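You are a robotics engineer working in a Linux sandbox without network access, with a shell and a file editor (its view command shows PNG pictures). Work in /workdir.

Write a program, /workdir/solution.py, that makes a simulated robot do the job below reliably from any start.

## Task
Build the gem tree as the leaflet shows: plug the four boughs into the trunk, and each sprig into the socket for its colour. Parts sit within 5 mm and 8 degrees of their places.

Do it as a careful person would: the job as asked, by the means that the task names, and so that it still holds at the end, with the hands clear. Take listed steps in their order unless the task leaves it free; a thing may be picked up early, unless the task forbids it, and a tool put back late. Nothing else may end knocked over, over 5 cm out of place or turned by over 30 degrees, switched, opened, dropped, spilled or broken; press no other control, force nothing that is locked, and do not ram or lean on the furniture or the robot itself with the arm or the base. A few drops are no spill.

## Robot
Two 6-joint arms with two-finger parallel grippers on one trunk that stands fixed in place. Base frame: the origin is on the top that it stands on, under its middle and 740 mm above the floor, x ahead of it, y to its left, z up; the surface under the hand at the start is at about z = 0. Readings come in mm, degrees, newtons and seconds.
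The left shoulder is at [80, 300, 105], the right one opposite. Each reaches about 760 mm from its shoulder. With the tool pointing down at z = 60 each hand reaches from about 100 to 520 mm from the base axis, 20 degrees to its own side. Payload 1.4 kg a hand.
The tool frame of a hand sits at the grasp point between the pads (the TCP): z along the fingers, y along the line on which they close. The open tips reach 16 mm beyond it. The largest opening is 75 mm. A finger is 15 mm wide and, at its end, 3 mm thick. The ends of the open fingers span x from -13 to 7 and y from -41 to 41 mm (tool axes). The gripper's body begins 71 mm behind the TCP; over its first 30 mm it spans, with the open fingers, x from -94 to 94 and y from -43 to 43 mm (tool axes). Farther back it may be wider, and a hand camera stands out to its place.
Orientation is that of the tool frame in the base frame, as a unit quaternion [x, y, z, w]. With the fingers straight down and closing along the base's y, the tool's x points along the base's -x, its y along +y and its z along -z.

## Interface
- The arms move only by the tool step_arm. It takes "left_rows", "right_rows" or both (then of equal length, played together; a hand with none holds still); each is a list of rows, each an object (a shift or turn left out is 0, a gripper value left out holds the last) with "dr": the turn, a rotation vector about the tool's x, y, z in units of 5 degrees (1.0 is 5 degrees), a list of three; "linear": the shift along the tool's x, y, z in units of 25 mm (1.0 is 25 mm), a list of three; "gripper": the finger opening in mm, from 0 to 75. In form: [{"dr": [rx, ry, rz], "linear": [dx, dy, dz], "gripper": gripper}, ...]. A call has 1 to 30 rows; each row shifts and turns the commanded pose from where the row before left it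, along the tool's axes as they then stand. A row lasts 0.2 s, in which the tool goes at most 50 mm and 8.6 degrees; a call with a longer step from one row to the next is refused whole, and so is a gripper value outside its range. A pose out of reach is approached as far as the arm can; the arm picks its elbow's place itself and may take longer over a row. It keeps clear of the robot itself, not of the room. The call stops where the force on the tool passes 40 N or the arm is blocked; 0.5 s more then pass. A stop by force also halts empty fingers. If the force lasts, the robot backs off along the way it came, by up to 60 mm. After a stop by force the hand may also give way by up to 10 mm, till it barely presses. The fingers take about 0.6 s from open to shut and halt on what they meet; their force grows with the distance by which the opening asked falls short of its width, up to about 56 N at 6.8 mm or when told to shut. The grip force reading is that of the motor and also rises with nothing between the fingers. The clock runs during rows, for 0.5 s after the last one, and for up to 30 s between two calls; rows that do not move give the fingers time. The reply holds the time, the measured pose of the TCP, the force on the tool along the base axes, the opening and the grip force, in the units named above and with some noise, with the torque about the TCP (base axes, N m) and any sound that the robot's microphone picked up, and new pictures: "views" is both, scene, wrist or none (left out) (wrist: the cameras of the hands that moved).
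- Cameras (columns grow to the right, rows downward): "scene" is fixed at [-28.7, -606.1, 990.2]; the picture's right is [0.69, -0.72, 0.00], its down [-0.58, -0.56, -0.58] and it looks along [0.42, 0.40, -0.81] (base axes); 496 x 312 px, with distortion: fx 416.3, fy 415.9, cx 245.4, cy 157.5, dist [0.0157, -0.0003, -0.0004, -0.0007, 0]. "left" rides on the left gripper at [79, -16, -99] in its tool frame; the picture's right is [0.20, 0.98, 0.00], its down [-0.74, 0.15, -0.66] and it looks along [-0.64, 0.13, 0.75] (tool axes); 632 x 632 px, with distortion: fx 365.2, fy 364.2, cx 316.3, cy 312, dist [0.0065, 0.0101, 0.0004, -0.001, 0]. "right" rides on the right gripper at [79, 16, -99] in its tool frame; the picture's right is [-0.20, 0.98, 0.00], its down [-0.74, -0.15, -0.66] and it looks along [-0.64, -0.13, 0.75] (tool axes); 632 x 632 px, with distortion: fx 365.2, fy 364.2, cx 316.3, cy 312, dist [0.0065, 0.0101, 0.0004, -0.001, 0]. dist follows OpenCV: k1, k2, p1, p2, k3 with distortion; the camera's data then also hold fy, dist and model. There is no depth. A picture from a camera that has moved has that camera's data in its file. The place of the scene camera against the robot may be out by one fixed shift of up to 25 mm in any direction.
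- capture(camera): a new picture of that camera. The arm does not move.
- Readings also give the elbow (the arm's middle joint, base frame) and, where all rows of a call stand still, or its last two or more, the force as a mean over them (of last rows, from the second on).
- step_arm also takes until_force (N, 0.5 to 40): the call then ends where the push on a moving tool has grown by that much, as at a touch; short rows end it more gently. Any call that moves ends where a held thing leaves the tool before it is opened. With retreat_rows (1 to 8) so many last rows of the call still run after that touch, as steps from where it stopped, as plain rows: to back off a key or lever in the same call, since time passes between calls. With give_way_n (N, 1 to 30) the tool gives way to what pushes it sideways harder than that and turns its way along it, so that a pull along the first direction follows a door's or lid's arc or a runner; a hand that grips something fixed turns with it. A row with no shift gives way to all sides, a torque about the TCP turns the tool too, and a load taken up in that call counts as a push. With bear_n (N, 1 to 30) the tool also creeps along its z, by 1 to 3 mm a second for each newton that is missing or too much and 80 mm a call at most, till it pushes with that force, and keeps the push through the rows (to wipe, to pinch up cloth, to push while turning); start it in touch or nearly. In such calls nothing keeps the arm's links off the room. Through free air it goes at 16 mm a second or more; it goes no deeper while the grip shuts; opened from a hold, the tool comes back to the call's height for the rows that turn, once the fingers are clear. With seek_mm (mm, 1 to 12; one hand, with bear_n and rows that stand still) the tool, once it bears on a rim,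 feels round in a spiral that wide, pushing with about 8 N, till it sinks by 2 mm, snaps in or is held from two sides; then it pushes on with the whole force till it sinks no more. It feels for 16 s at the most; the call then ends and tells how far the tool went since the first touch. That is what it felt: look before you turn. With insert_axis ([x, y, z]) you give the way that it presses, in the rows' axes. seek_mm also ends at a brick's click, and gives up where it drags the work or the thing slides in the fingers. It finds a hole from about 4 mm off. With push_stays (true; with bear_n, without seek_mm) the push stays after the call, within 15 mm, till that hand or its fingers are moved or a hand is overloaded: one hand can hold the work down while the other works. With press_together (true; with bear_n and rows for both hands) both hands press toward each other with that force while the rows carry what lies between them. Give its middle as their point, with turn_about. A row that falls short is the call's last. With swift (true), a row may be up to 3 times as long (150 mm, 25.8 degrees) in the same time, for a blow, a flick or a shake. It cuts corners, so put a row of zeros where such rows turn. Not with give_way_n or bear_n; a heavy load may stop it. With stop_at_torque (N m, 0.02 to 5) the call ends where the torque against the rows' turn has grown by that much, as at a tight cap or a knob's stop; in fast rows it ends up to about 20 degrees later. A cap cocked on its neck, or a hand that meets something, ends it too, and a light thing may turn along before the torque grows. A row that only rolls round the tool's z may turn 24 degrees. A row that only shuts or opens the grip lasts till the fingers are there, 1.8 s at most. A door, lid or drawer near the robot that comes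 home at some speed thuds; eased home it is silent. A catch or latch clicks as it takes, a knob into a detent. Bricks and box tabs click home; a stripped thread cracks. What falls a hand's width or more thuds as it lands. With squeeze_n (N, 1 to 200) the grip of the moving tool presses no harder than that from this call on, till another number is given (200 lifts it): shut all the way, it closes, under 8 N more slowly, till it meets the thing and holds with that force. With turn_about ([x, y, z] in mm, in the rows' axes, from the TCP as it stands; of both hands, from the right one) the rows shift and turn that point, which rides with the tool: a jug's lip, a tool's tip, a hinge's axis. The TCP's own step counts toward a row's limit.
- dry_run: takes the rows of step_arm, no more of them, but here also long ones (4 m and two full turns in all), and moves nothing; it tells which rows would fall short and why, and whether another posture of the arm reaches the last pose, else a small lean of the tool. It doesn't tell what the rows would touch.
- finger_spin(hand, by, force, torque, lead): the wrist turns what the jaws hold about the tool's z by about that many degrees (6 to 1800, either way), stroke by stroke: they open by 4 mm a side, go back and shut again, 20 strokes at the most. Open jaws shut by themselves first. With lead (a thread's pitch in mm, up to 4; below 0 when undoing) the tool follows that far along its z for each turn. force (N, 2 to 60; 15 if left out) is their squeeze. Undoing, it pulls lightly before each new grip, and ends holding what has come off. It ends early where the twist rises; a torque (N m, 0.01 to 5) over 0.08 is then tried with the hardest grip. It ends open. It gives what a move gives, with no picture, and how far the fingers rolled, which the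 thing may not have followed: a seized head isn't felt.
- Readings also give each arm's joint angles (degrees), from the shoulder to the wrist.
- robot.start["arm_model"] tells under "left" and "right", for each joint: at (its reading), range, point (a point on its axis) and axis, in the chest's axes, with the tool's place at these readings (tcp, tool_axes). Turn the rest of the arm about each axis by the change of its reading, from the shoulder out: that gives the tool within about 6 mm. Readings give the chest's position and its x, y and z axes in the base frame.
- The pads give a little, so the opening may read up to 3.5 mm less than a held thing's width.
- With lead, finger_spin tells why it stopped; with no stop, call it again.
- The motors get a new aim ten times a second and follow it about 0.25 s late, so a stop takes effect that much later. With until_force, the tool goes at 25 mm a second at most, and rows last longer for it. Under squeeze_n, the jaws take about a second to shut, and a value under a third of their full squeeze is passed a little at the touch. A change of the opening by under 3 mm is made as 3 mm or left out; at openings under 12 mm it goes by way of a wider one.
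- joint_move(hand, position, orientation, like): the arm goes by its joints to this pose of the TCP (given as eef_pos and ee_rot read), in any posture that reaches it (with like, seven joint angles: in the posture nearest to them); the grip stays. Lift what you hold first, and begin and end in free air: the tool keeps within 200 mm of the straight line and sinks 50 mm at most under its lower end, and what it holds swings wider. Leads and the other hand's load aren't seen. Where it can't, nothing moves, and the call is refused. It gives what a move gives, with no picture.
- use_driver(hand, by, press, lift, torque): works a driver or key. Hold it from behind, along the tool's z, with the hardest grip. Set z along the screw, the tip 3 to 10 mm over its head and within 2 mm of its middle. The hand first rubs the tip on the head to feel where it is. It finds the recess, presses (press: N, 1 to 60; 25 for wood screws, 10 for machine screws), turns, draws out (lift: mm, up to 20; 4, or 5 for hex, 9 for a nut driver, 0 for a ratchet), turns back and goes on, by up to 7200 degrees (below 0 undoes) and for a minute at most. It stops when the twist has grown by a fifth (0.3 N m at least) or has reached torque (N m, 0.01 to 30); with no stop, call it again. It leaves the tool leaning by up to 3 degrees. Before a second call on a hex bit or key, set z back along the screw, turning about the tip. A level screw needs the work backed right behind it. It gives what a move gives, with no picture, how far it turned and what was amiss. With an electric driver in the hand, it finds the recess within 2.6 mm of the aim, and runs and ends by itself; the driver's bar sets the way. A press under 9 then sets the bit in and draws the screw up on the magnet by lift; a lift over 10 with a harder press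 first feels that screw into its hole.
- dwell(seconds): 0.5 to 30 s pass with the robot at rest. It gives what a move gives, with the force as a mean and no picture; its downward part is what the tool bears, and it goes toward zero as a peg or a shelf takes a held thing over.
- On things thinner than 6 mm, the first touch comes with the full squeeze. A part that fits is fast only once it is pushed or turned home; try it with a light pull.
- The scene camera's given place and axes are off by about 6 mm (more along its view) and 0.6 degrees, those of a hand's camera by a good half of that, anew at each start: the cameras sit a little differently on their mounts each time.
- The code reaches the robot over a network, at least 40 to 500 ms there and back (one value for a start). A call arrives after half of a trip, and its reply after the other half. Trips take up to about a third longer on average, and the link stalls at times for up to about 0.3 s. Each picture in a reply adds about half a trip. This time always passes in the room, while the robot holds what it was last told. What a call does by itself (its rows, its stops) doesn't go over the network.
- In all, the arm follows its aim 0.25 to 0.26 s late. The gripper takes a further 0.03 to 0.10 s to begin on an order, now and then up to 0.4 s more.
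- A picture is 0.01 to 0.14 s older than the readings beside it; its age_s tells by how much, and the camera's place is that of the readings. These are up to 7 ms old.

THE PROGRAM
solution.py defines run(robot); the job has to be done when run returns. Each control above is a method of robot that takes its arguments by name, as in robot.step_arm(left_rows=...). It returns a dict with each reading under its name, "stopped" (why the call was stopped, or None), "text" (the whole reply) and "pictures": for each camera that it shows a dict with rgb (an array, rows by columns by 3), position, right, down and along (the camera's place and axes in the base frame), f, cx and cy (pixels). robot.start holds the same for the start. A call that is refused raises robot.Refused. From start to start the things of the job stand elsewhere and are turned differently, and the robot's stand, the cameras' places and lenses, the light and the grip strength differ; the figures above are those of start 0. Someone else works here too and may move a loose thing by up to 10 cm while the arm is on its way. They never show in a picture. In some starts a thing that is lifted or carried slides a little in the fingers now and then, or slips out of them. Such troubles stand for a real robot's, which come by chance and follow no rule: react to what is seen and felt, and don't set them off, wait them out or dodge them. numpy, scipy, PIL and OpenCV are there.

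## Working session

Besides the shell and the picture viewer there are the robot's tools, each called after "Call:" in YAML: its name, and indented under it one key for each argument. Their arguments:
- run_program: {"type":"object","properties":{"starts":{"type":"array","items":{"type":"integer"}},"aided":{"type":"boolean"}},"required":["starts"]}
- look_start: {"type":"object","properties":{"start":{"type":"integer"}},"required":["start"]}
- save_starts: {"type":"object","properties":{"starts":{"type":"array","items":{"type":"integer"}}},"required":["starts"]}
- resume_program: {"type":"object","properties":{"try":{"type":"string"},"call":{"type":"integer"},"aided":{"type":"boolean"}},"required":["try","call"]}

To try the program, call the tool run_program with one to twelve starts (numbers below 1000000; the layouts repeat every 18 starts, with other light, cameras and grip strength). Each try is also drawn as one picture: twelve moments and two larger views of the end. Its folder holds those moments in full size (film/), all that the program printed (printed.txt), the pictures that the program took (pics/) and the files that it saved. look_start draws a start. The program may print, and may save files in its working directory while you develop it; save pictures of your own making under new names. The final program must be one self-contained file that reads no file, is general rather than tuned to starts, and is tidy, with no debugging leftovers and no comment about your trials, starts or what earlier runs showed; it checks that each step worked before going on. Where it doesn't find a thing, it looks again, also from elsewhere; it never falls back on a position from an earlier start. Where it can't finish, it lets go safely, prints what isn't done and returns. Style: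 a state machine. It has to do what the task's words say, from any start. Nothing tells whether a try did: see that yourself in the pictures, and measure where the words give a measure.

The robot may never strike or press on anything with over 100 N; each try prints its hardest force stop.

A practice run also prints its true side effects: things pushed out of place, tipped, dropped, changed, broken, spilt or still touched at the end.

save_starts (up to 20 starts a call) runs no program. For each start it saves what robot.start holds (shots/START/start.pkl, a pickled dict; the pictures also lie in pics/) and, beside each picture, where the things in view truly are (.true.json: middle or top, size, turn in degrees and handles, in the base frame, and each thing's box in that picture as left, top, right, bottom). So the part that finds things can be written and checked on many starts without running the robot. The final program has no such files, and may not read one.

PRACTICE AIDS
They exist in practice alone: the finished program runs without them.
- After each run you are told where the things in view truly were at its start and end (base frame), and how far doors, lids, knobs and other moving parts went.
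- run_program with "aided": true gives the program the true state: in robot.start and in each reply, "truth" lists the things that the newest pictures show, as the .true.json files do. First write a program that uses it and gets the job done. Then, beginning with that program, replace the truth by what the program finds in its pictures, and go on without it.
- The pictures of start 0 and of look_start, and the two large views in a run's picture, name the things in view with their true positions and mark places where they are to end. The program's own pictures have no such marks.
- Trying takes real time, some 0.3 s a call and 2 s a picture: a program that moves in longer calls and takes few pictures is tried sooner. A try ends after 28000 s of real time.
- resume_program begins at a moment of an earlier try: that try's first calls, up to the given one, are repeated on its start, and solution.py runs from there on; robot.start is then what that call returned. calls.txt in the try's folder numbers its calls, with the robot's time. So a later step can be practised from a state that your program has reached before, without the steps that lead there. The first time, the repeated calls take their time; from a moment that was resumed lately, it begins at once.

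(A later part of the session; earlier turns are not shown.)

Call:
run_program:
  starts: [0,6,21,22,26,81,30,49]

```text
start 0: the program ran to its end; ended at 1043 s after 605 calls; force stops 0; side effects: gem long1 is still touched; picture: runs/024_start0/film.png
truly, at the start (base frame, mm): copper trunk on its stone middle [401.0, -200.0, 100.0], turned -106.0 degrees; long copper bough middle [362.0, -435.0, 36.0], turned -97.0 degrees; long copper bough middle [525.0, -455.0, 36.0], turned -97.0 degrees; short copper bough middle [443.0, -447.0, 37.0], turned 83.0 degrees; short copper bough middle [606.0, -467.0, 37.0], turned 83.0 degrees; yellow citrine sprig middle [246.0, 62.0, 36.0], turned -102.0 degrees; purple amethyst sprig middle [126.0, 87.0, 36.0], turned -102.0 degrees; green aventurine sprig middle [305.0, 50.0, 36.0], turned -102.0 degrees; green aventurine sprig middle [174.0, 16.0, 36.0], turned -102.0 degrees; purple amethyst sprig middle [377.0, 96.0, 36.0], turned -102.0 degrees; green aventurine sprig middle [198.0, 134.0, 36.0], turned -102.0 degrees; green aventurine sprig middle [233.0, 4.0, 36.0], turned -102.0 degrees; red garnet sprig middle [365.0, 37.0, 36.0], turned -102.0 degrees; orange carnelian sprig middle [114.0, 29.0, 36.0], turned -102.0 degrees; orange carnelian sprig middle [318.0, 109.0, 36.0], turned -102.0 degrees; red garnet sprig middle [186.0, 75.0, 36.0], turned -102.0 degrees
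truly, at the end (base frame, mm): copper trunk on its stone middle [389.0, -162.0, 100.0], turned -114.0 degrees; long copper bough middle [418.0, -92.0, 110.0], turned 66.0 degrees; long copper bough middle [358.0, -225.0, 110.0], turned -114.0 degrees; short copper bough middle [448.0, -185.0, 153.0], turned -24.0 degrees; short copper bough middle [329.0, -132.0, 153.0], turned 156.0 degrees; yellow citrine sprig middle [246.0, 62.0, 36.0], turned -102.0 degrees; purple amethyst sprig middle [126.0, 87.0, 36.0], turned -102.0 degrees; green aventurine sprig middle [305.0, 50.0, 36.0], turned -102.0 degrees; green aventurine sprig middle [92.0, -8.0, 20.0], turned 1.0 degrees; purple amethyst sprig middle [377.0, 96.0, 36.0], turned -102.0 degrees; green aventurine sprig middle [198.0, 134.0, 36.0], turned -102.0 degrees; green aventurine sprig middle [234.0, 4.0, 36.0], turned -103.0 degrees; red garnet sprig middle [365.0, 37.0, 36.0], turned -102.0 degrees; orange carnelian sprig middle [114.0, 29.0, 36.0], turned -102.0 degrees; orange carnelian sprig middle [318.0, 109.0, 36.0], turned -102.0 degrees; red garnet sprig middle [186.0, 75.0, 36.0], turned -101.0 degrees
han a row can; nothing moved
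reach: a move of the right arm was refused: row 1 steps farther than a row can; nothing moved
recover: a move of the right arm was refused: row 1 steps farther than a row can; nothing moved
reach: a move of the right arm was refused: row 1 steps farther than a row can; nothing moved
recover: a move of the right arm was refused: row 1 steps farther than a row can; nothing moved
finish: a move of the right arm was refused: row 1 steps farther than a row can; nothing moved
recover: a move of the right arm was refused: row 1 steps farther than a row can; nothing moved
finish: a move of the right arm was refused: row 1 steps farther than a row can; nothing moved
recover: a move of the right arm was refused: row 1 steps farther than a row can; nothing moved
survey: a move of the right arm was refused: row 1 steps farther than a row can; nothing moved
recover: a move of the right arm was refused: row 1 steps farther than a row can; nothing moved
finish: a move of the right arm was refused: row 1 steps farther than a row can; nothing moved
recover: a move of the right arm was refused: row 1 steps farther than a row can; nothing moved
finish: a move of the right arm was refused: row 1 steps farther than a row can; nothing moved
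recover: a move of the right arm was refused: row 1 steps farther than a row can; nothing moved
finish: a move of the right arm was refused: row 1 steps farther than a row can; nothing moved
recover: a move of the right arm was refused: row 1 steps farther than a row can; nothing moved
finish: a move of the right arm was refused: row 1 steps farther than a row can; nothing moved
recover: a move of the right arm was refused: row 1 steps farther than a row can; nothing moved
finish: a move of the right arm was refused: row 1 steps farther than a row can; nothing moved
recover: a move of the right arm was refused: row 1 steps farther than a row can; nothing moved
finish: a move of the right arm was refused: row 1 steps farther than a row can; nothing moved
recover: a move of the right arm was refused: row 1 steps farther than a row can; nothing moved
finish: a move of the right arm was refused: row 1 steps farther than a row can; nothing moved
recover: a move of the right arm was refused: row 1 steps farther than a row can; nothing moved
Not done: green sprig, green sprig, green sprig, green sprig, purple sprig, purple sprig, orange sprig, orange sprig, orange sprig, orange sprig, red sprig, red sprig, yellow sprig

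start 6: the program ran to its end; ended at 1890 s after 857 calls; force stops 0; side effects: none; picture: runs/024_start6/film.png
truly, at the start (base frame, mm): copper trunk on its stone middle [260.0, -440.0, 100.0], turned -69.0 degrees; long copper bough middle [171.0, -707.0, 36.0], turned -74.0 degrees; long copper bough middle [328.0, -662.0, 36.0], turned -74.0 degrees; short copper bough middle [250.0, -686.0, 37.0], turned 106.0 degrees; short copper bough middle [408.0, -642.0, 37.0], turned 106.0 degrees; yellow citrine sprig middle [219.0, -136.0, 36.0], turned -104.0 degrees; purple amethyst sprig middle [100.0, -107.0, 36.0], turned -104.0 degrees; green aventurine sprig middle [278.0, -151.0, 36.0], turned -104.0 degrees; green aventurine sprig middle [145.0, -180.0, 36.0], turned -104.0 degrees; purple amethyst sprig middle [352.0, -107.0, 36.0], turned -104.0 degrees; green aventurine sprig middle [174.0, -63.0, 36.0], turned -104.0 degrees; green aventurine sprig middle [204.0, -194.0, 36.0], turned -104.0 degrees; red garnet sprig middle [337.0, -165.0, 36.0], turned -104.0 degrees; orange carnelian sprig middle [86.0, -165.0, 36.0], turned -104.0 degrees; orange carnelian sprig middle [292.0, -92.0, 36.0], turned -104.0 degrees; red garnet sprig middle [159.0, -122.0, 36.0], turned -104.0 degrees
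truly, at the end (base frame, mm): copper trunk on its stone middle [260.0, -440.0, 100.0], turned -69.0 degrees; long copper bough middle [231.0, -370.0, 110.0], turned 111.0 degrees; long copper bough middle [283.0, -507.0, 110.0], turned -69.0 degrees; short copper bough middle [196.0, -461.0, 153.0], turned -159.0 degrees; short copper bough middle [317.0, -415.0, 153.0], turned 21.0 degrees; yellow citrine sprig middle [257.0, -438.0, 215.0], turned 168.0 degrees; purple amethyst sprig middle [301.0, -555.0, 146.0], turned 68.0 degrees; green aventurine sprig middle [199.0, -376.0, 157.0], turned -149.0 degrees; green aventurine sprig middle [258.0, -353.0, 157.0], turned -168.0 degrees; purple amethyst sprig middle [212.0, -322.0, 146.0], turned -159.0 degrees; green aventurine sprig middle [255.0, -523.0, 157.0], turned 130.0 degrees; green aventurine sprig middle [315.0, -501.0, 157.0], turned -109.0 degrees; red garnet sprig middle [156.0, -477.0, 191.0], turned 138.0 degrees; orange carnelian sprig middle [305.0, -387.0, 202.0], turned 171.0 degrees; orange carnelian sprig middle [327.0, -445.0, 202.0], turned 172.0 degrees; red garnet sprig middle [357.0, -400.0, 191.0], turned -99.0 degrees
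lift: the right arm stopped: stopped in row 1 (right hand): the held thing left the tool; the commanded pose is now the measured one
bring: emulated slip
bring: emulated slip
lay_down: the left arm stopped: out of reach
lay_down: the left arm stopped: out of reach
lay_down: the left arm stopped: out of reach
lay_down: the left arm stopped: out of reach
lay_down: the left arm stopped: out of reach
lay_down: the left arm stopped: out of reach
The gem tree is built.

start 21: the program ran to its end; ended at 1661 s after 737 calls; force stops 0; side effects: none; picture: runs/024_start21/film.png
truly, at the start (base frame, mm): copper trunk on its stone middle [384.0, -27.0, 100.0], turned -103.0 degrees; long copper bough middle [203.0, -271.0, 36.0], turned -89.0 degrees; long copper bough middle [367.0, -269.0, 36.0], turned -89.0 degrees; short copper bough middle [285.0, -272.0, 37.0], turned 91.0 degrees; short copper bough middle [449.0, -270.0, 37.0], turned 91.0 degrees; yellow citrine sprig middle [278.0, 215.0, 36.0], turned -92.0 degrees; purple amethyst sprig middle [156.0, 220.0, 36.0], turned -92.0 degrees; green aventurine sprig middle [339.0, 212.0, 36.0], turned -92.0 degrees; green aventurine sprig middle [215.0, 157.0, 36.0], turned -92.0 degrees; purple amethyst sprig middle [402.0, 270.0, 36.0], turned -92.0 degrees; green aventurine sprig middle [219.0, 277.0, 36.0], turned -92.0 degrees; green aventurine sprig middle [276.0, 155.0, 36.0], turned -92.0 degrees; red garnet sprig middle [400.0, 210.0, 36.0], turned -92.0 degrees; orange carnelian sprig middle [154.0, 160.0, 36.0], turned -92.0 degrees; orange carnelian sprig middle [341.0, 272.0, 36.0], turned -92.0 degrees; red garnet sprig middle [217.0, 217.0, 36.0], turned -92.0 degrees
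truly, at the end (base frame, mm): copper trunk on its stone middle [384.0, -27.0, 100.0], turned -103.0 degrees; long copper bough middle [399.0, 48.0, 110.0], turned 77.0 degrees; long copper bough middle [366.0, -95.0, 110.0], turned -103.0 degrees; short copper bough middle [445.0, -38.0, 153.0], turned -13.0 degrees; short copper bough middle [319.0, -9.0, 153.0], turned 167.0 degrees; yellow citrine sprig middle [382.0, -24.0, 215.0], turned -123.0 degrees; purple amethyst sprig middle [410.0, 98.0, 146.0], turned 20.0 degrees; green aventurine sprig middle [333.0, -94.0, 157.0], turned -106.0 degrees; green aventurine sprig middle [396.0, -108.0, 157.0], turned -123.0 degrees; purple amethyst sprig middle [354.0, -145.0, 146.0], turned -89.0 degrees; green aventurine sprig middle [431.0, 46.0, 157.0], turned -172.0 degrees; green aventurine sprig middle [369.0, 60.0, 157.0], turned -93.0 degrees; red garnet sprig middle [277.0, 0.0, 191.0], turned -73.0 degrees; orange carnelian sprig middle [437.0, -68.0, 202.0], turned -122.0 degrees; orange carnelian sprig middle [328.0, 21.0, 202.0], turned -163.0 degrees; red garnet sprig middle [487.0, -47.0, 191.0], turned -134.0 degrees
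bring: emulated slip
bring: emulated slip
The gem tree is built.

start 22: the program ran to its end; ended at 1840 s after 798 calls; force stops 0; side effects: gem long0 is still touched; picture: runs/024_start22/film.png
truly, at the start (base frame, mm): copper trunk on its stone middle [399.0, -33.0, 100.0], turned -106.0 degrees; long copper bough middle [181.0, -266.0, 36.0], turned -97.0 degrees; long copper bough middle [344.0, -287.0, 36.0], turned -97.0 degrees; short copper bough middle [262.0, -278.0, 37.0], turned 83.0 degrees; short copper bough middle [425.0, -299.0, 37.0], turned 83.0 degrees; yellow citrine sprig middle [328.0, 223.0, 36.0], turned -93.0 degrees; purple amethyst sprig middle [207.0, 228.0, 36.0], turned -93.0 degrees; green aventurine sprig middle [389.0, 220.0, 36.0], turned -93.0 degrees; green aventurine sprig middle [265.0, 166.0, 36.0], turned -93.0 degrees; purple amethyst sprig middle [453.0, 278.0, 36.0], turned -93.0 degrees; green aventurine sprig middle [270.0, 286.0, 36.0], turned -93.0 degrees; green aventurine sprig middle [326.0, 163.0, 36.0], turned -93.0 degrees; red garnet sprig middle [450.0, 218.0, 36.0], turned -93.0 degrees; orange carnelian sprig middle [392.0, 280.0, 36.0], turned -93.0 degrees; red garnet sprig middle [268.0, 226.0, 36.0], turned -93.0 degrees; orange carnelian sprig middle [331.0, 283.0, 36.0], turned -93.0 degrees
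truly, at the end (base frame, mm): copper trunk on its stone middle [399.0, -33.0, 100.0], turned -106.0 degrees; long copper bough middle [150.0, -232.0, 36.0], turned -96.0 degrees; long copper bough middle [377.0, -100.0, 110.0], turned -106.0 degrees; short copper bough middle [460.0, -48.0, 153.0], turned -16.0 degrees; short copper bough middle [336.0, -12.0, 153.0], turned 164.0 degrees; yellow citrine sprig middle [398.0, -30.0, 215.0], turned 120.0 degrees; purple amethyst sprig middle [363.0, -150.0, 146.0], turned -65.0 degrees; green aventurine sprig middle [389.0, 220.0, 36.0], turned -92.0 degrees; green aventurine sprig middle [406.0, -115.0, 157.0], turned -126.0 degrees; purple amethyst sprig middle [453.0, 278.0, 36.0], turned -92.0 degrees; green aventurine sprig middle [270.0, 285.0, 36.0], turned -92.0 degrees; green aventurine sprig middle [345.0, -97.0, 157.0], turned 61.0 degrees; red garnet sprig middle [294.0, 0.0, 191.0], turned -57.0 degrees; orange carnelian sprig middle [449.0, -77.0, 202.0], turned -111.0 degrees; orange carnelian sprig middle [346.0, 17.0, 202.0], turned -177.0 degrees; red garnet sprig middle [501.0, -60.0, 191.0], turned -137.0 degrees
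bring: emulated slip
choose: no way to plug in a long bough for now
choose: no way to plug in a long bough for now
choose: no way to plug in a long bough for now
choose: no way to plug in a long bough for now
bring: emulated slip
grasp: the left arm stopped: stopped in row 1 (left hand): the held thing left the tool; the commanded pose is now the measured one
choose: no way to plug in a long bough for now
choose: no way to plug in a long bough for now
choose: no way to plug in a long bough for now
choose: no way to plug in a long bough for now
choose: no way to plug in a long bough for now
choose: no way to plug in a long bough for now
choose: no way to plug in a long bough for now
grasp: the fingers aren't at the red sprig
align: the red sprig can't be lined up
choose: no way to plug in a long bough for now
choose: no way to plug in a long bough for now
bring: emulated slip
choose: no way to plug in a long bough for now
Not done: long bough, green sprig, green sprig, purple sprig

start 26: the program ran to its end; ended at 2125 s after 985 calls; force stops 0; side effects: none; picture: runs/024_start26/film.png
truly, at the start (base frame, mm): copper trunk on its stone middle [346.0, -29.0, 100.0], turned -59.0 degrees; long copper bough middle [170.0, -256.0, 36.0], turned -88.0 degrees; long copper bough middle [334.0, -250.0, 36.0], turned -88.0 degrees; short copper bough middle [252.0, -255.0, 37.0], turned 92.0 degrees; short copper bough middle [416.0, -249.0, 37.0], turned 92.0 degrees; yellow citrine sprig middle [328.0, 209.0, 36.0], turned -104.0 degrees; purple amethyst sprig middle [210.0, 239.0, 36.0], turned -104.0 degrees; green aventurine sprig middle [387.0, 194.0, 36.0], turned -104.0 degrees; green aventurine sprig middle [254.0, 166.0,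 36.0], turned -104.0 degrees; purple amethyst sprig middle [461.0, 237.0, 36.0], turned -104.0 degrees; green aventurine sprig middle [313.0, 151.0, 36.0], turned -104.0 degrees; red garnet sprig middle [446.0, 178.0, 36.0], turned -104.0 degrees; orange carnelian sprig middle [195.0, 181.0, 36.0], turned -104.0 degrees; orange carnelian sprig middle [402.0, 252.0, 36.0], turned -104.0 degrees; red garnet sprig middle [269.0, 224.0, 36.0], turned -104.0 degrees; orange carnelian sprig middle [343.0, 267.0, 36.0], turned -104.0 degrees
truly, at the end (base frame, mm): copper trunk on its stone middle [346.0, -29.0, 100.0], turned -59.0 degrees; long copper bough middle [306.0, 35.0, 110.0], turned 121.0 degrees; long copper bough middle [381.0, -91.0, 110.0], turned -59.0 degrees; short copper bough middle [288.0, -61.0, 153.0], turned -149.0 degrees; short copper bough middle [399.0, 5.0, 153.0], turned 31.0 degrees; yellow citrine sprig middle [343.0, -28.0, 215.0], turned -138.0 degrees; purple amethyst sprig middle [279.0, 79.0, 146.0], turned -129.0 degrees; green aventurine sprig middle [330.0, 56.0, 157.0], turned -4.0 degrees; green aventurine sprig middle [275.0, 24.0, 157.0], turned -101.0 degrees; purple amethyst sprig middle [407.0, -135.0, 146.0], turned -70.0 degrees; green aventurine sprig middle [356.0, -112.0, 157.0], turned -79.0 degrees; green aventurine sprig middle [411.0, -80.0, 157.0], turned -90.0 degrees; red garnet sprig middle [436.0, 27.0, 191.0], turned -80.0 degrees; orange carnelian sprig middle [273.0, -34.0, 202.0], turned -139.0 degrees; orange carnelian sprig middle [381.0, 31.0, 202.0], turned -149.0 degrees; red garnet sprig middle [251.0, -83.0, 191.0], turned -102.0 degrees
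bring: emulated slip
enter: the long bough stands on the rim
push_home: the long bough didn't go home
enter: the long bough stands on the rim
enter: the long bough stands on the rim
enter: the long bough stands on the rim
bring: emulated slip
enter: the green sprig stands on the rim
enter: the green sprig stands on the rim
enter: the green sprig stands on the rim
enter: the green sprig stands on the rim
enter: the green sprig stands on the rim
bring: emulated slip
The gem tree is built.

start 81: the program ran to its end; ended at 2091 s after 895 calls; force stops 0; side effects: none; picture: runs/024_start81/film.png
truly, at the start (base frame, mm): copper trunk on its stone middle [401.0, -120.0, 100.0], turned -72.0 degrees; long copper bough middle [265.0, -404.0, 36.0], turned -84.0 degrees; long copper bough middle [428.0, -387.0, 36.0], turned -84.0 degrees; short copper bough middle [347.0, -398.0, 37.0], turned 96.0 degrees; short copper bough middle [510.0, -380.0, 37.0], turned 96.0 degrees; yellow citrine sprig middle [316.0, 163.0, 36.0], turned -116.0 degrees; purple amethyst sprig middle [207.0, 216.0, 36.0], turned -116.0 degrees; green aventurine sprig middle [371.0, 136.0, 36.0], turned -116.0 degrees; green aventurine sprig middle [235.0, 136.0, 36.0], turned -116.0 degrees; purple amethyst sprig middle [452.0, 163.0, 36.0], turned -116.0 degrees; green aventurine sprig middle [288.0, 243.0, 36.0], turned -116.0 degrees; green aventurine sprig middle [290.0, 109.0, 36.0], turned -116.0 degrees; red garnet sprig middle [426.0, 109.0, 36.0], turned -116.0 degrees; orange carnelian sprig middle [180.0, 163.0, 36.0], turned -116.0 degrees; orange carnelian sprig middle [398.0, 189.0, 36.0], turned -116.0 degrees; red garnet sprig middle [262.0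, 189.0, 36.0], turned -116.0 degrees
truly, at the end (base frame, mm): copper trunk on its stone middle [401.0, -120.0, 100.0], turned -72.0 degrees; long copper bough middle [376.0, -49.0, 110.0], turned 108.0 degrees; long copper bough middle [422.0, -187.0, 110.0], turned -72.0 degrees; short copper bough middle [337.0, -138.0, 153.0], turned -162.0 degrees; short copper bough middle [460.0, -98.0, 153.0], turned 18.0 degrees; yellow citrine sprig middle [399.0, -118.0, 215.0], turned -152.0 degrees; purple amethyst sprig middle [438.0, -236.0, 146.0], turned -163.0 degrees; green aventurine sprig middle [404.0, -33.0, 157.0], turned -167.0 degrees; green aventurine sprig middle [393.0, -203.0, 157.0], turned -131.0 degrees; purple amethyst sprig middle [408.0, 294.0, 21.0], turned -58.0 degrees; green aventurine sprig middle [343.0, -53.0, 157.0], turned 168.0 degrees; green aventurine sprig middle [454.0, -183.0, 157.0], turned -139.0 degrees; red garnet sprig middle [501.0, -84.0, 191.0], turned -139.0 degrees; orange carnelian sprig middle [468.0, -128.0, 202.0], turned -177.0 degrees; orange carnelian sprig middle [329.0, -108.0, 202.0], turned -138.0 degrees; red garnet sprig middle [296.0, -152.0, 191.0], turned -113.0 degrees
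bring: the left arm stopped: stopped in row 7 (left hand): the held thing left the tool; the commanded pose is now the measured one
bring: emulated slip
bring: emulated slip
Not done: purple sprig

start 30: the program ran to its end; ended at 1883 s after 816 calls; force stops 0; side effects: none; picture: runs/024_start30/film.png
truly, at the start (base frame, mm): copper trunk on its stone middle [401.0, 10.0, 100.0], turned -91.0 degrees; long copper bough middle [247.0, -283.0, 36.0], turned -93.0 degrees; long copper bough middle [410.0, -290.0, 36.0], turned -93.0 degrees; short copper bough middle [328.0, -289.0, 37.0], turned 87.0 degrees; short copper bough middle [492.0, -296.0, 37.0], turned 87.0 degrees; yellow citrine sprig middle [291.0, 259.0, 36.0], turned -87.0 degrees; purple amethyst sprig middle [169.0, 252.0, 36.0], turned -87.0 degrees; green aventurine sprig middle [352.0, 263.0, 36.0], turned -87.0 degrees; green aventurine sprig middle [234.0, 196.0, 36.0], turned -87.0 degrees; purple amethyst sprig middle [409.0, 327.0, 36.0], turned -87.0 degrees; green aventurine sprig middle [227.0, 316.0, 36.0], turned -87.0 degrees; green aventurine sprig middle [295.0, 200.0, 36.0], turned -87.0 degrees; red garnet sprig middle [413.0, 267.0, 36.0], turned -87.0 degrees; orange carnelian sprig middle [173.0, 192.0, 36.0], turned -87.0 degrees; orange carnelian sprig middle [348.0, 323.0, 36.0], turned -87.0 degrees; red garnet sprig middle [230.0, 256.0, 36.0], turned -87.0 degrees
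truly, at the end (base frame, mm): copper trunk on its stone middle [401.0, 10.0, 100.0], turned -91.0 degrees; long copper bough middle [399.0, -60.0, 110.0], turned -91.0 degrees; long copper bough middle [400.0, 86.0, 110.0], turned 89.0 degrees; short copper bough middle [464.0, 12.0, 153.0], turned -1.0 degrees; short copper bough middle [335.0, 14.0, 153.0], turned 179.0 degrees; yellow citrine sprig middle [399.0, 13.0, 215.0], turned -121.0 degrees; purple amethyst sprig middle [401.0, 138.0, 146.0], turned 29.0 degrees; green aventurine sprig middle [367.0, -65.0, 157.0], turned -82.0 degrees; green aventurine sprig middle [430.0, -66.0, 157.0], turned -108.0 degrees; purple amethyst sprig middle [398.0, -112.0, 146.0], turned -80.0 degrees; green aventurine sprig middle [433.0, 92.0, 157.0], turned -160.0 degrees; green aventurine sprig middle [369.0, 92.0, 157.0], turned -71.0 degrees; red garnet sprig middle [507.0, 12.0, 191.0], turned -159.0 degrees; orange carnelian sprig middle [337.0, 45.0, 202.0], turned -143.0 degrees; orange carnelian sprig middle [462.0, -19.0, 202.0], turned -131.0 degrees; red garnet sprig middle [292.0, 14.0, 191.0], turned -101.0 degrees
bring: emulated slip
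bring: emulated slip
The gem tree is built.

start 49: the program ran to its end; ended at 1593 s after 753 calls; force stops 0; side effects: none; picture: runs/024_start49/film.png
truly, at the start (base frame, mm): copper trunk on its stone middle [350.0, -90.0, 100.0], turned -72.0 degrees; long copper bough middle [363.0, -354.0, 36.0], turned -82.0 degrees; long copper bough middle [525.0, -331.0, 36.0], turned -82.0 degrees; short copper bough middle [444.0, -345.0, 37.0], turned 98.0 degrees; short copper bough middle [606.0, -321.0, 37.0], turned 98.0 degrees; yellow citrine sprig middle [291.0, 119.0, 36.0], turned -92.0 degrees; purple amethyst sprig middle [169.0, 123.0, 36.0], turned -92.0 degrees; green aventurine sprig middle [352.0, 118.0, 36.0], turned -92.0 degrees; green aventurine sprig middle [228.0, 61.0, 36.0], turned -92.0 degrees; purple amethyst sprig middle [415.0, 176.0, 36.0], turned -92.0 degrees; green aventurine sprig middle [232.0, 181.0, 36.0], turned -92.0 degrees; green aventurine sprig middle [289.0, 59.0, 36.0], turned -92.0 degrees; red garnet sprig middle [413.0, 116.0, 36.0], turned -92.0 degrees; orange carnelian sprig middle [167.0, 63.0, 36.0], turned -92.0 degrees; orange carnelian sprig middle [354.0, 178.0, 36.0], turned -92.0 degrees; red garnet sprig middle [230.0, 121.0, 36.0], turned -92.0 degrees
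truly, at the end (base frame, mm): copper trunk on its stone middle [351.0, -90.0, 100.0], turned -72.0 degrees; long copper bough middle [326.0, -18.0, 110.0], turned 108.0 degrees; long copper bough middle [370.0, -158.0, 110.0], turned -72.0 degrees; short copper bough middle [286.0, -107.0, 153.0], turned -162.0 degrees; short copper bough middle [409.0, -69.0, 153.0], turned 18.0 degrees; yellow citrine sprig middle [348.0, -88.0, 215.0], turned -84.0 degrees; purple amethyst sprig middle [385.0, -207.0, 146.0], turned -166.0 degrees; green aventurine sprig middle [293.0, -22.0, 157.0], turned -111.0 degrees; green aventurine sprig middle [402.0, -154.0, 157.0], turned -103.0 degrees; purple amethyst sprig middle [310.0, 31.0, 146.0], turned 117.0 degrees; green aventurine sprig middle [341.0, -173.0, 157.0], turned -134.0 degrees; green aventurine sprig middle [354.0, -3.0, 157.0], turned -52.0 degrees; red garnet sprig middle [245.0, -120.0, 191.0], turned -90.0 degrees; orange carnelian sprig middle [278.0, -77.0, 202.0], turned 145.0 degrees; orange carnelian sprig middle [417.0, -98.0, 202.0], turned -83.0 degrees; red garnet sprig middle [450.0, -55.0, 191.0], turned -103.0 degrees
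hover: the left arm stopped: out of reach
bring: emulated slip
grasp: the fingers aren't at the purple sprig
bring: emulated slip
The gem tree is built.
```

```bash
cd /workdir; n=$(grep -n "SETBACK" runs/024_start0/log.txt | head -1 | cut -d: -f1); sed -n "$((n-2)),$((n+52))p" runs/024_start0/log.txt | cut -c1-200
```

```text
   pic 27r all 0.93/576 part 0.90/198 holder 0.00/0 tip [141.8 182.9 -66.8] rot [0.5 3.7 8.8] slid [-0.5  0.4 -0.7  0.1  0.6  0.1] doubt 0.39
bring t=181 real=219 right open 9.4
  SETBACK DROP long bough [ 540.3 -360.8   86.1] pic 27
  SETBACK emulated slip
recover t=185 real=222 right open 30.4
resume t=189 real=224 right open 19.0
choose t=189 real=224 right open 19.0
search t=189 real=224 right open 19.0
   pic 28r all 0.96/287
   pic 29r all 0.95/433
   pic 30r all 0.92/430
choose t=206 real=241 right open 19.0
reach t=206 real=242 right open 19.0 long bough grip [ 54.9 -33.7  37.7] tilt 48 
   pic 31r all 0.91/584 part 0.84/280 off [-27.4  11.1 -44.5  -0.   -0.2  -0.3]
grasp t=213 real=247 right open 25.0
     slide miss [0.6 1.  4.3] F [ 2.5 -0.2  0.2]
     slide miss [-0.1 -0.2 -1.8] F [ 0.8 -0.2  1. ]
   pic 32r all 0.87/662 part 0.79/254 off [-1.3  0.5 -5.7  0.1 -0.3  0.1]
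     slide miss [-0.6  0.  -0.9] F [-0.5 -0.1  0.6]
lift t=222 real=256 right open 9.6
     slide miss [ 1.2 -0.2  2.2] F [-2.2  1.1 -1.8]
   pic 33r all 0.94/673 part 0.92/273 holder 0.00/0 tip [120.6 165.9 -72.1] rot [-22.7   0.3   2.9] slid [-0.4  0.1  0.8 -0.2  0.1 -0.5] doubt 0.36
bring t=228 real=264 right open 9.4
   pic 34r all 0.91/658 part 0.89/268 holder 0.91/166 tip [ 41.7 -71.9 121. ] rot [ 0.8  0.2 -0.2] slid [-0.4  0.2  0.8 -0.2 -0.  -0.6] doubt 0.31
hover t=233 real=271 right open 9.4
   pic 35r all 0.93/674 part 0.89/252 holder 0.94/232 tip [-0.6 -3.6 19.4] rot [-0.4  0.1  0.3] slid [-0.4  0.2  0.8 -0.1 -0.  -0.7] doubt 0.25
   pic 36l all 0.83/510 part 0.91/91 holder 0.67/167 tip [-1.1 -3.6 18. ] rot [-0.6 -0.1  0. ] slid [-0.3  0.2  0.7 -0.1 -0.  -0.7] doubt 0.24
align t=244 real=285 right open 9.4
     slide miss [1.4 0.3 0.3] F [ 1.6 -0.1  0.1]
     slide miss [0.9 0.1 2.1] F [ 0.1  0.6 -0.6]
     slide miss [1.  0.2 2. ] F [-0.7 -0.5 -1.2]
     slide miss [0.9 0.2 1.9] F [ 0.  -0.5 -1.8]
     slide miss [1.  0.1 1.9] F [-1.  -0.5 -0.6]
     slide miss [0.9 0.1 1.7] F [ 0.1  0.  -1.2]
   pic 37r all 0.92/674 part 0.89/269 holder 0.96/227 tip [ 1.1 -0.8  2. ] rot [-0.4 -0.1 -0.1] slid [-0.3  0.2  0.8 -0.1 -0.2 -0.9] doubt 0.23
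   pic 38l all 0.83/515 part 0.87/99 holder 0.70/168 tip [ 0.9 -0.6  2.2] rot [-0.3 -0.  -0.1] slid [-0.3  0.3  0.7 -0.1 -0.1 -0.9] doubt 0.18
     slide miss [ 0.5 -0.7  0.4] F [-0.4  0.6 -0.4]
     slide miss [0.3 0.  0.6] F [-0.4  0.3  0.1]
   pic 39r all 0.93/682 part 0.90/266 holder 0.94/229 tip [-0.1 -0.8  2.8] rot [-0.2  0.   0.1] slid [-0.3  0.3  0.8 -0.1 -0.2 -0.9] doubt 0.21
   pic 40l all 0.84/502 part 0.88/94 holder 0.72/162 tip [-0.2 -0.8  2.8] rot [-0.2  0.   0.1] slid [-0.3  0.3  0.7 -0.  -0.2 -0.9] doubt 0.17
enter t=257 real=302 right open 9.4
     slide miss [ 0.5  0.1 -2. ] F [ 1.  -0.8  0.7]
   pic 41r all 0.92/668 part 0.88/262 holder 0.96/226 tip [ 0.4 -0.3 -6. ] rot [ 0.   0.  -0.2] slid [-0.3  0.3  0.7 -0.1 -0.2 -1. ] doubt 0.22
   pic 42l all 0.85/497 part 0.93/91 holder 0.72/161 tip [ 0.2 -0.2 -6.1] rot [ 0.1  0.1 -0.2] slid [-0.2  0.3  0.7 -0.2 -0.1 -1.1] doubt 0.17
push_home t=261 real=310 right open 9.4
     slide miss [ 0.4 -0.4  0.6] F [ 0.6 -0.8 -0.1]
     slide miss [-0.1 -0.3 -3.4] F [-1.2 -1.7  1.6]
   pic 43r all 0.91/623 part 0.88/232 holder 0.96/219 tip [ -0.   -0.  -19.7] rot [-0.   0.2 -0.2] slid [-0.3  0.3  0.7 -0.2  0.1 -1.1] doubt 0.31
   pic 44l all 0.83/477 part 0.92/76 holder 0.71/165 tip [ -0.1   0.2 -19.6] rot [-0.   0.3 -0.3] slid [-0.3  0.3  0.7 -0.2  0.1 -1.2] doubt 0.21
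release t=266 real=318 right open 9.4
     slide miss [-0.5 -0.  -0.5] F [-0.5  0.  -0.5]
   pic 45r all 0.94/715 part 0.93/274 holder 0.96/252 tip [ -0.2  -0.1 -19.5] rot [-0.1  1.8 -0.1]
choose t=272 real=323 right open 19.5
reach t=272 real=327 right open 19.5 short bough grip [36.1 32.1 39.1] tilt 48 
   pic 46r all 0.90/704 part 0.93/217 off [-27.2   0.3 -49.4  -0.1   0.2  -0.4]
```

```bash
cd /workdir; grep -n "SETBACK" runs/024_start0/log.txt | head -22 | cut -c1-140; n=$(grep -n "SETBACK" runs/024_start0/log.txt | sed -n 3p | cut -d: -f1); sed -n "$((n-3)),$((n+42))p" runs/024_start0/log.txt | cut -c1-150
```

```text
63:  SETBACK DROP long bough [ 540.3 -360.8   86.1] pic 27
64:  SETBACK emulated slip
195:  SETBACK DROP green sprig [177.1   9.6  59.3] pic 75
196:  SETBACK emulated slip
236:  SETBACK the green sprig stands on the rim
252:  SETBACK the green sprig stands on the rim
269:  SETBACK the green sprig stands on the rim
286:  SETBACK the green sprig stands on the rim
302:  SETBACK the green sprig stands on the rim
384:  SETBACK the green sprig can't be lined up
439:  SETBACK the green sprig can't be lined up
494:  SETBACK the green sprig can't be lined up
500:  SETBACK the long bough has moved
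555:  SETBACK the green sprig can't be lined up
561:  SETBACK the right arm stopped: stopped in row 17 (right hand): the held thing left the tool; the commanded pose is now the measured on
563:  SETBACK a move of the right arm was refused: row 1 steps farther than a row can; nothing moved
567:  SETBACK a move of the right arm was refused: row 1 steps farther than a row can; nothing moved
569:  SETBACK a move of the right arm was refused: row 1 steps farther than a row can; nothing moved
573:  SETBACK a move of the right arm was refused: row 1 steps farther than a row can; nothing moved
575:  SETBACK a move of the right arm was refused: row 1 steps farther than a row can; nothing moved
578:  SETBACK a move of the right arm was refused: row 1 steps farther than a row can; nothing moved
580:  SETBACK a move of the right arm was refused: row 1 steps farther than a row can; nothing moved
     slide miss [1.2 2.5 3.8] F [-0.1  0.2 -1.5]
   pic 75r all 0.93/294 part 0.98/51 holder 0.78/42 tip [  67.   308.1 -114.7] rot [-2.3 -1.  -0. ] slid [ 0.4  0.2 -0.5  1.  -0.6 -0.4] doubt 0.67
bring t=436 real=505 right open 40.3
  SETBACK DROP green sprig [177.1   9.6  59.3] pic 75
  SETBACK emulated slip
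recover t=439 real=510 right open 58.5
resume t=445 real=513 right open 47.3
choose t=445 real=513 right open 47.3
search t=445 real=513 right open 47.3
   pic 76r all 0.83/264 part 0.00/22 off [ 25.5 -35.6 -54.4 -22.9 -22.  -26.5]
   pic 77r all 0.80/201 part 0.00/19 off [  5.3 -84.2 -60.5 -43.6 -15.5 -53.8]
   pic 78r all 0.86/204
   pic 79r all 0.91/149
   pic 80r all 0.85/295
choose t=468 real=535 right open 47.3
reach t=468 real=539 right open 47.3 green sprig grip [-3.  -5.2 -8. ] tilt 90 
   pic 81r all 0.87/224 part 0.87/50 off [ -0.3  38.7 -39.7   1.9   0.4  -0.4]
grasp t=479 real=545 right open 22.4
     slide miss [-0.6  1.   0.8] F [-1.7 -0.4  0.7]
     slide miss [0.4 2.1 2.8] F [ 0.2 -0.5  0.1]
   pic 82r all 0.85/197 part 0.85/57 off [-0.4 -4.8 -3.1 -3.   0.2  0.1]
     slide miss [0.9 0.5 1.6] F [-0.4 -1.1  0.3]
     slide miss [ 0.  -0.6 -0.4] F [-0.2  0.4 -0.6]
lift t=490 real=554 right open 8.6
     slide miss [1.3 0.5 3. ] F [ 0.  -0.4 -0.9]
   pic 83r all 0.88/226 MOVED green sprig 6 part 0.64/38 holder 0.00/0 tip [ 90.7 270.1 -75.7] rot [-27.   85.6  -0. ] slid [-0.3 -0.4  0.3  0.   2.9 
bring t=495 real=565 right open 8.6
   pic 84r all 0.88/347 part 0.97/37 holder 0.00/0 tip [-1.7  3.8 71.4] rot [-1.6 -1.4  0. ] slid [-0.3 -0.5  0.5 -0.5  2.5 -2.7] doubt 3.88
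hover t=502 real=573 right open 8.6
   pic 85r all 0.90/745 part 0.97/38 holder 0.82/290 tip [-2.  -0.5 23.9] rot [-0.4  0.2  0. ] slid [-0.4 -0.5  0.7 -0.6  2.1 -2.5] doubt 1.43
   pic 86l all 0.89/230 part 0.49/2 holder 0.90/109 tip [-2.2 -1.7 24.1] rot [-0.2 -0.  -0. ] slid [ 0.3 -0.4 -0.4 -1.1  2.5 -2.4] doubt 1.14
align t=512 real=585 right open 8.6
     slide miss [-0.5 -0.5 -0.6] F [ 0.1 -0.6  1.1]
   pic 87r all 0.91/831 part 0.95/25 holder 0.89/262 tip [ 0.6 -0.5  3.9] rot [ 0.4 -0.1  0. ] slid [ 0.4 -0.3 -0.3 -0.2  2.5 -2.4] doubt 1.14
   pic 88l all 0.89/181 part 0.17/3 holder 0.91/103 tip [ 0.5 -0.9  4.1] rot [ 0.4 -0.1  0. ] slid [ 0.7 -0.3 -0.7 -0.3  2.6 -2.3] doubt 1.02
     slide miss [-0.6 -0.3 -0.3] F [ 0.1  0.5 -1.5]
   pic 89r all 0.91/833 part 0.96/24 holder 0.89/259 tip [ 0.4 -0.2  3.5] rot [0.3 0.3 0. ] slid [ 0.5 -0.4 -0.6 -1.2  2.3 -2.3] doubt 1.03
   pic 90l all 0.88/185 part 0.17/3 holder 0.89/106 tip [ 0.5 -1.   4.1] rot [ 0.   0.4 -0. ] slid [ 0.8 -0.4 -0.9 -1.3  2.3 -2.3] doubt 0.91
enter t=520 real=595 right open 8.6
     slide miss [-1.  -1.6 -6.8] F [-0.2 -0.5  1.6]
   pic 91r all 0.93/811 part 0.91/16 holder 0.90/254 tip [ 1.6 -0.1 -1.2] rot [ 1.7  1.2 -0. ] slid [ 0.6 -0.4 -0.8 -2.2  2.1 -2.4] doubt 0.92
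   pic 92l all 0.91/176 part 0.56/1 holder 0.91/102 tip [ 1.6 -0.6 -0.9] rot [1.6 1.2 0. ] slid [ 1.  -0.4 -1.2 -2.3  2.1 -2.4] doubt 0.84
     stir [ 1.6 -0.6 -0.1] -> [ 2.  -0.8 -0.2]
     slide miss [-1.3 -1.6 -8.6] F [-0.3  0.5  2.5]
  SETBACK the green sprig stands on the rim
recover t=529 real=608 right open 8.6
```

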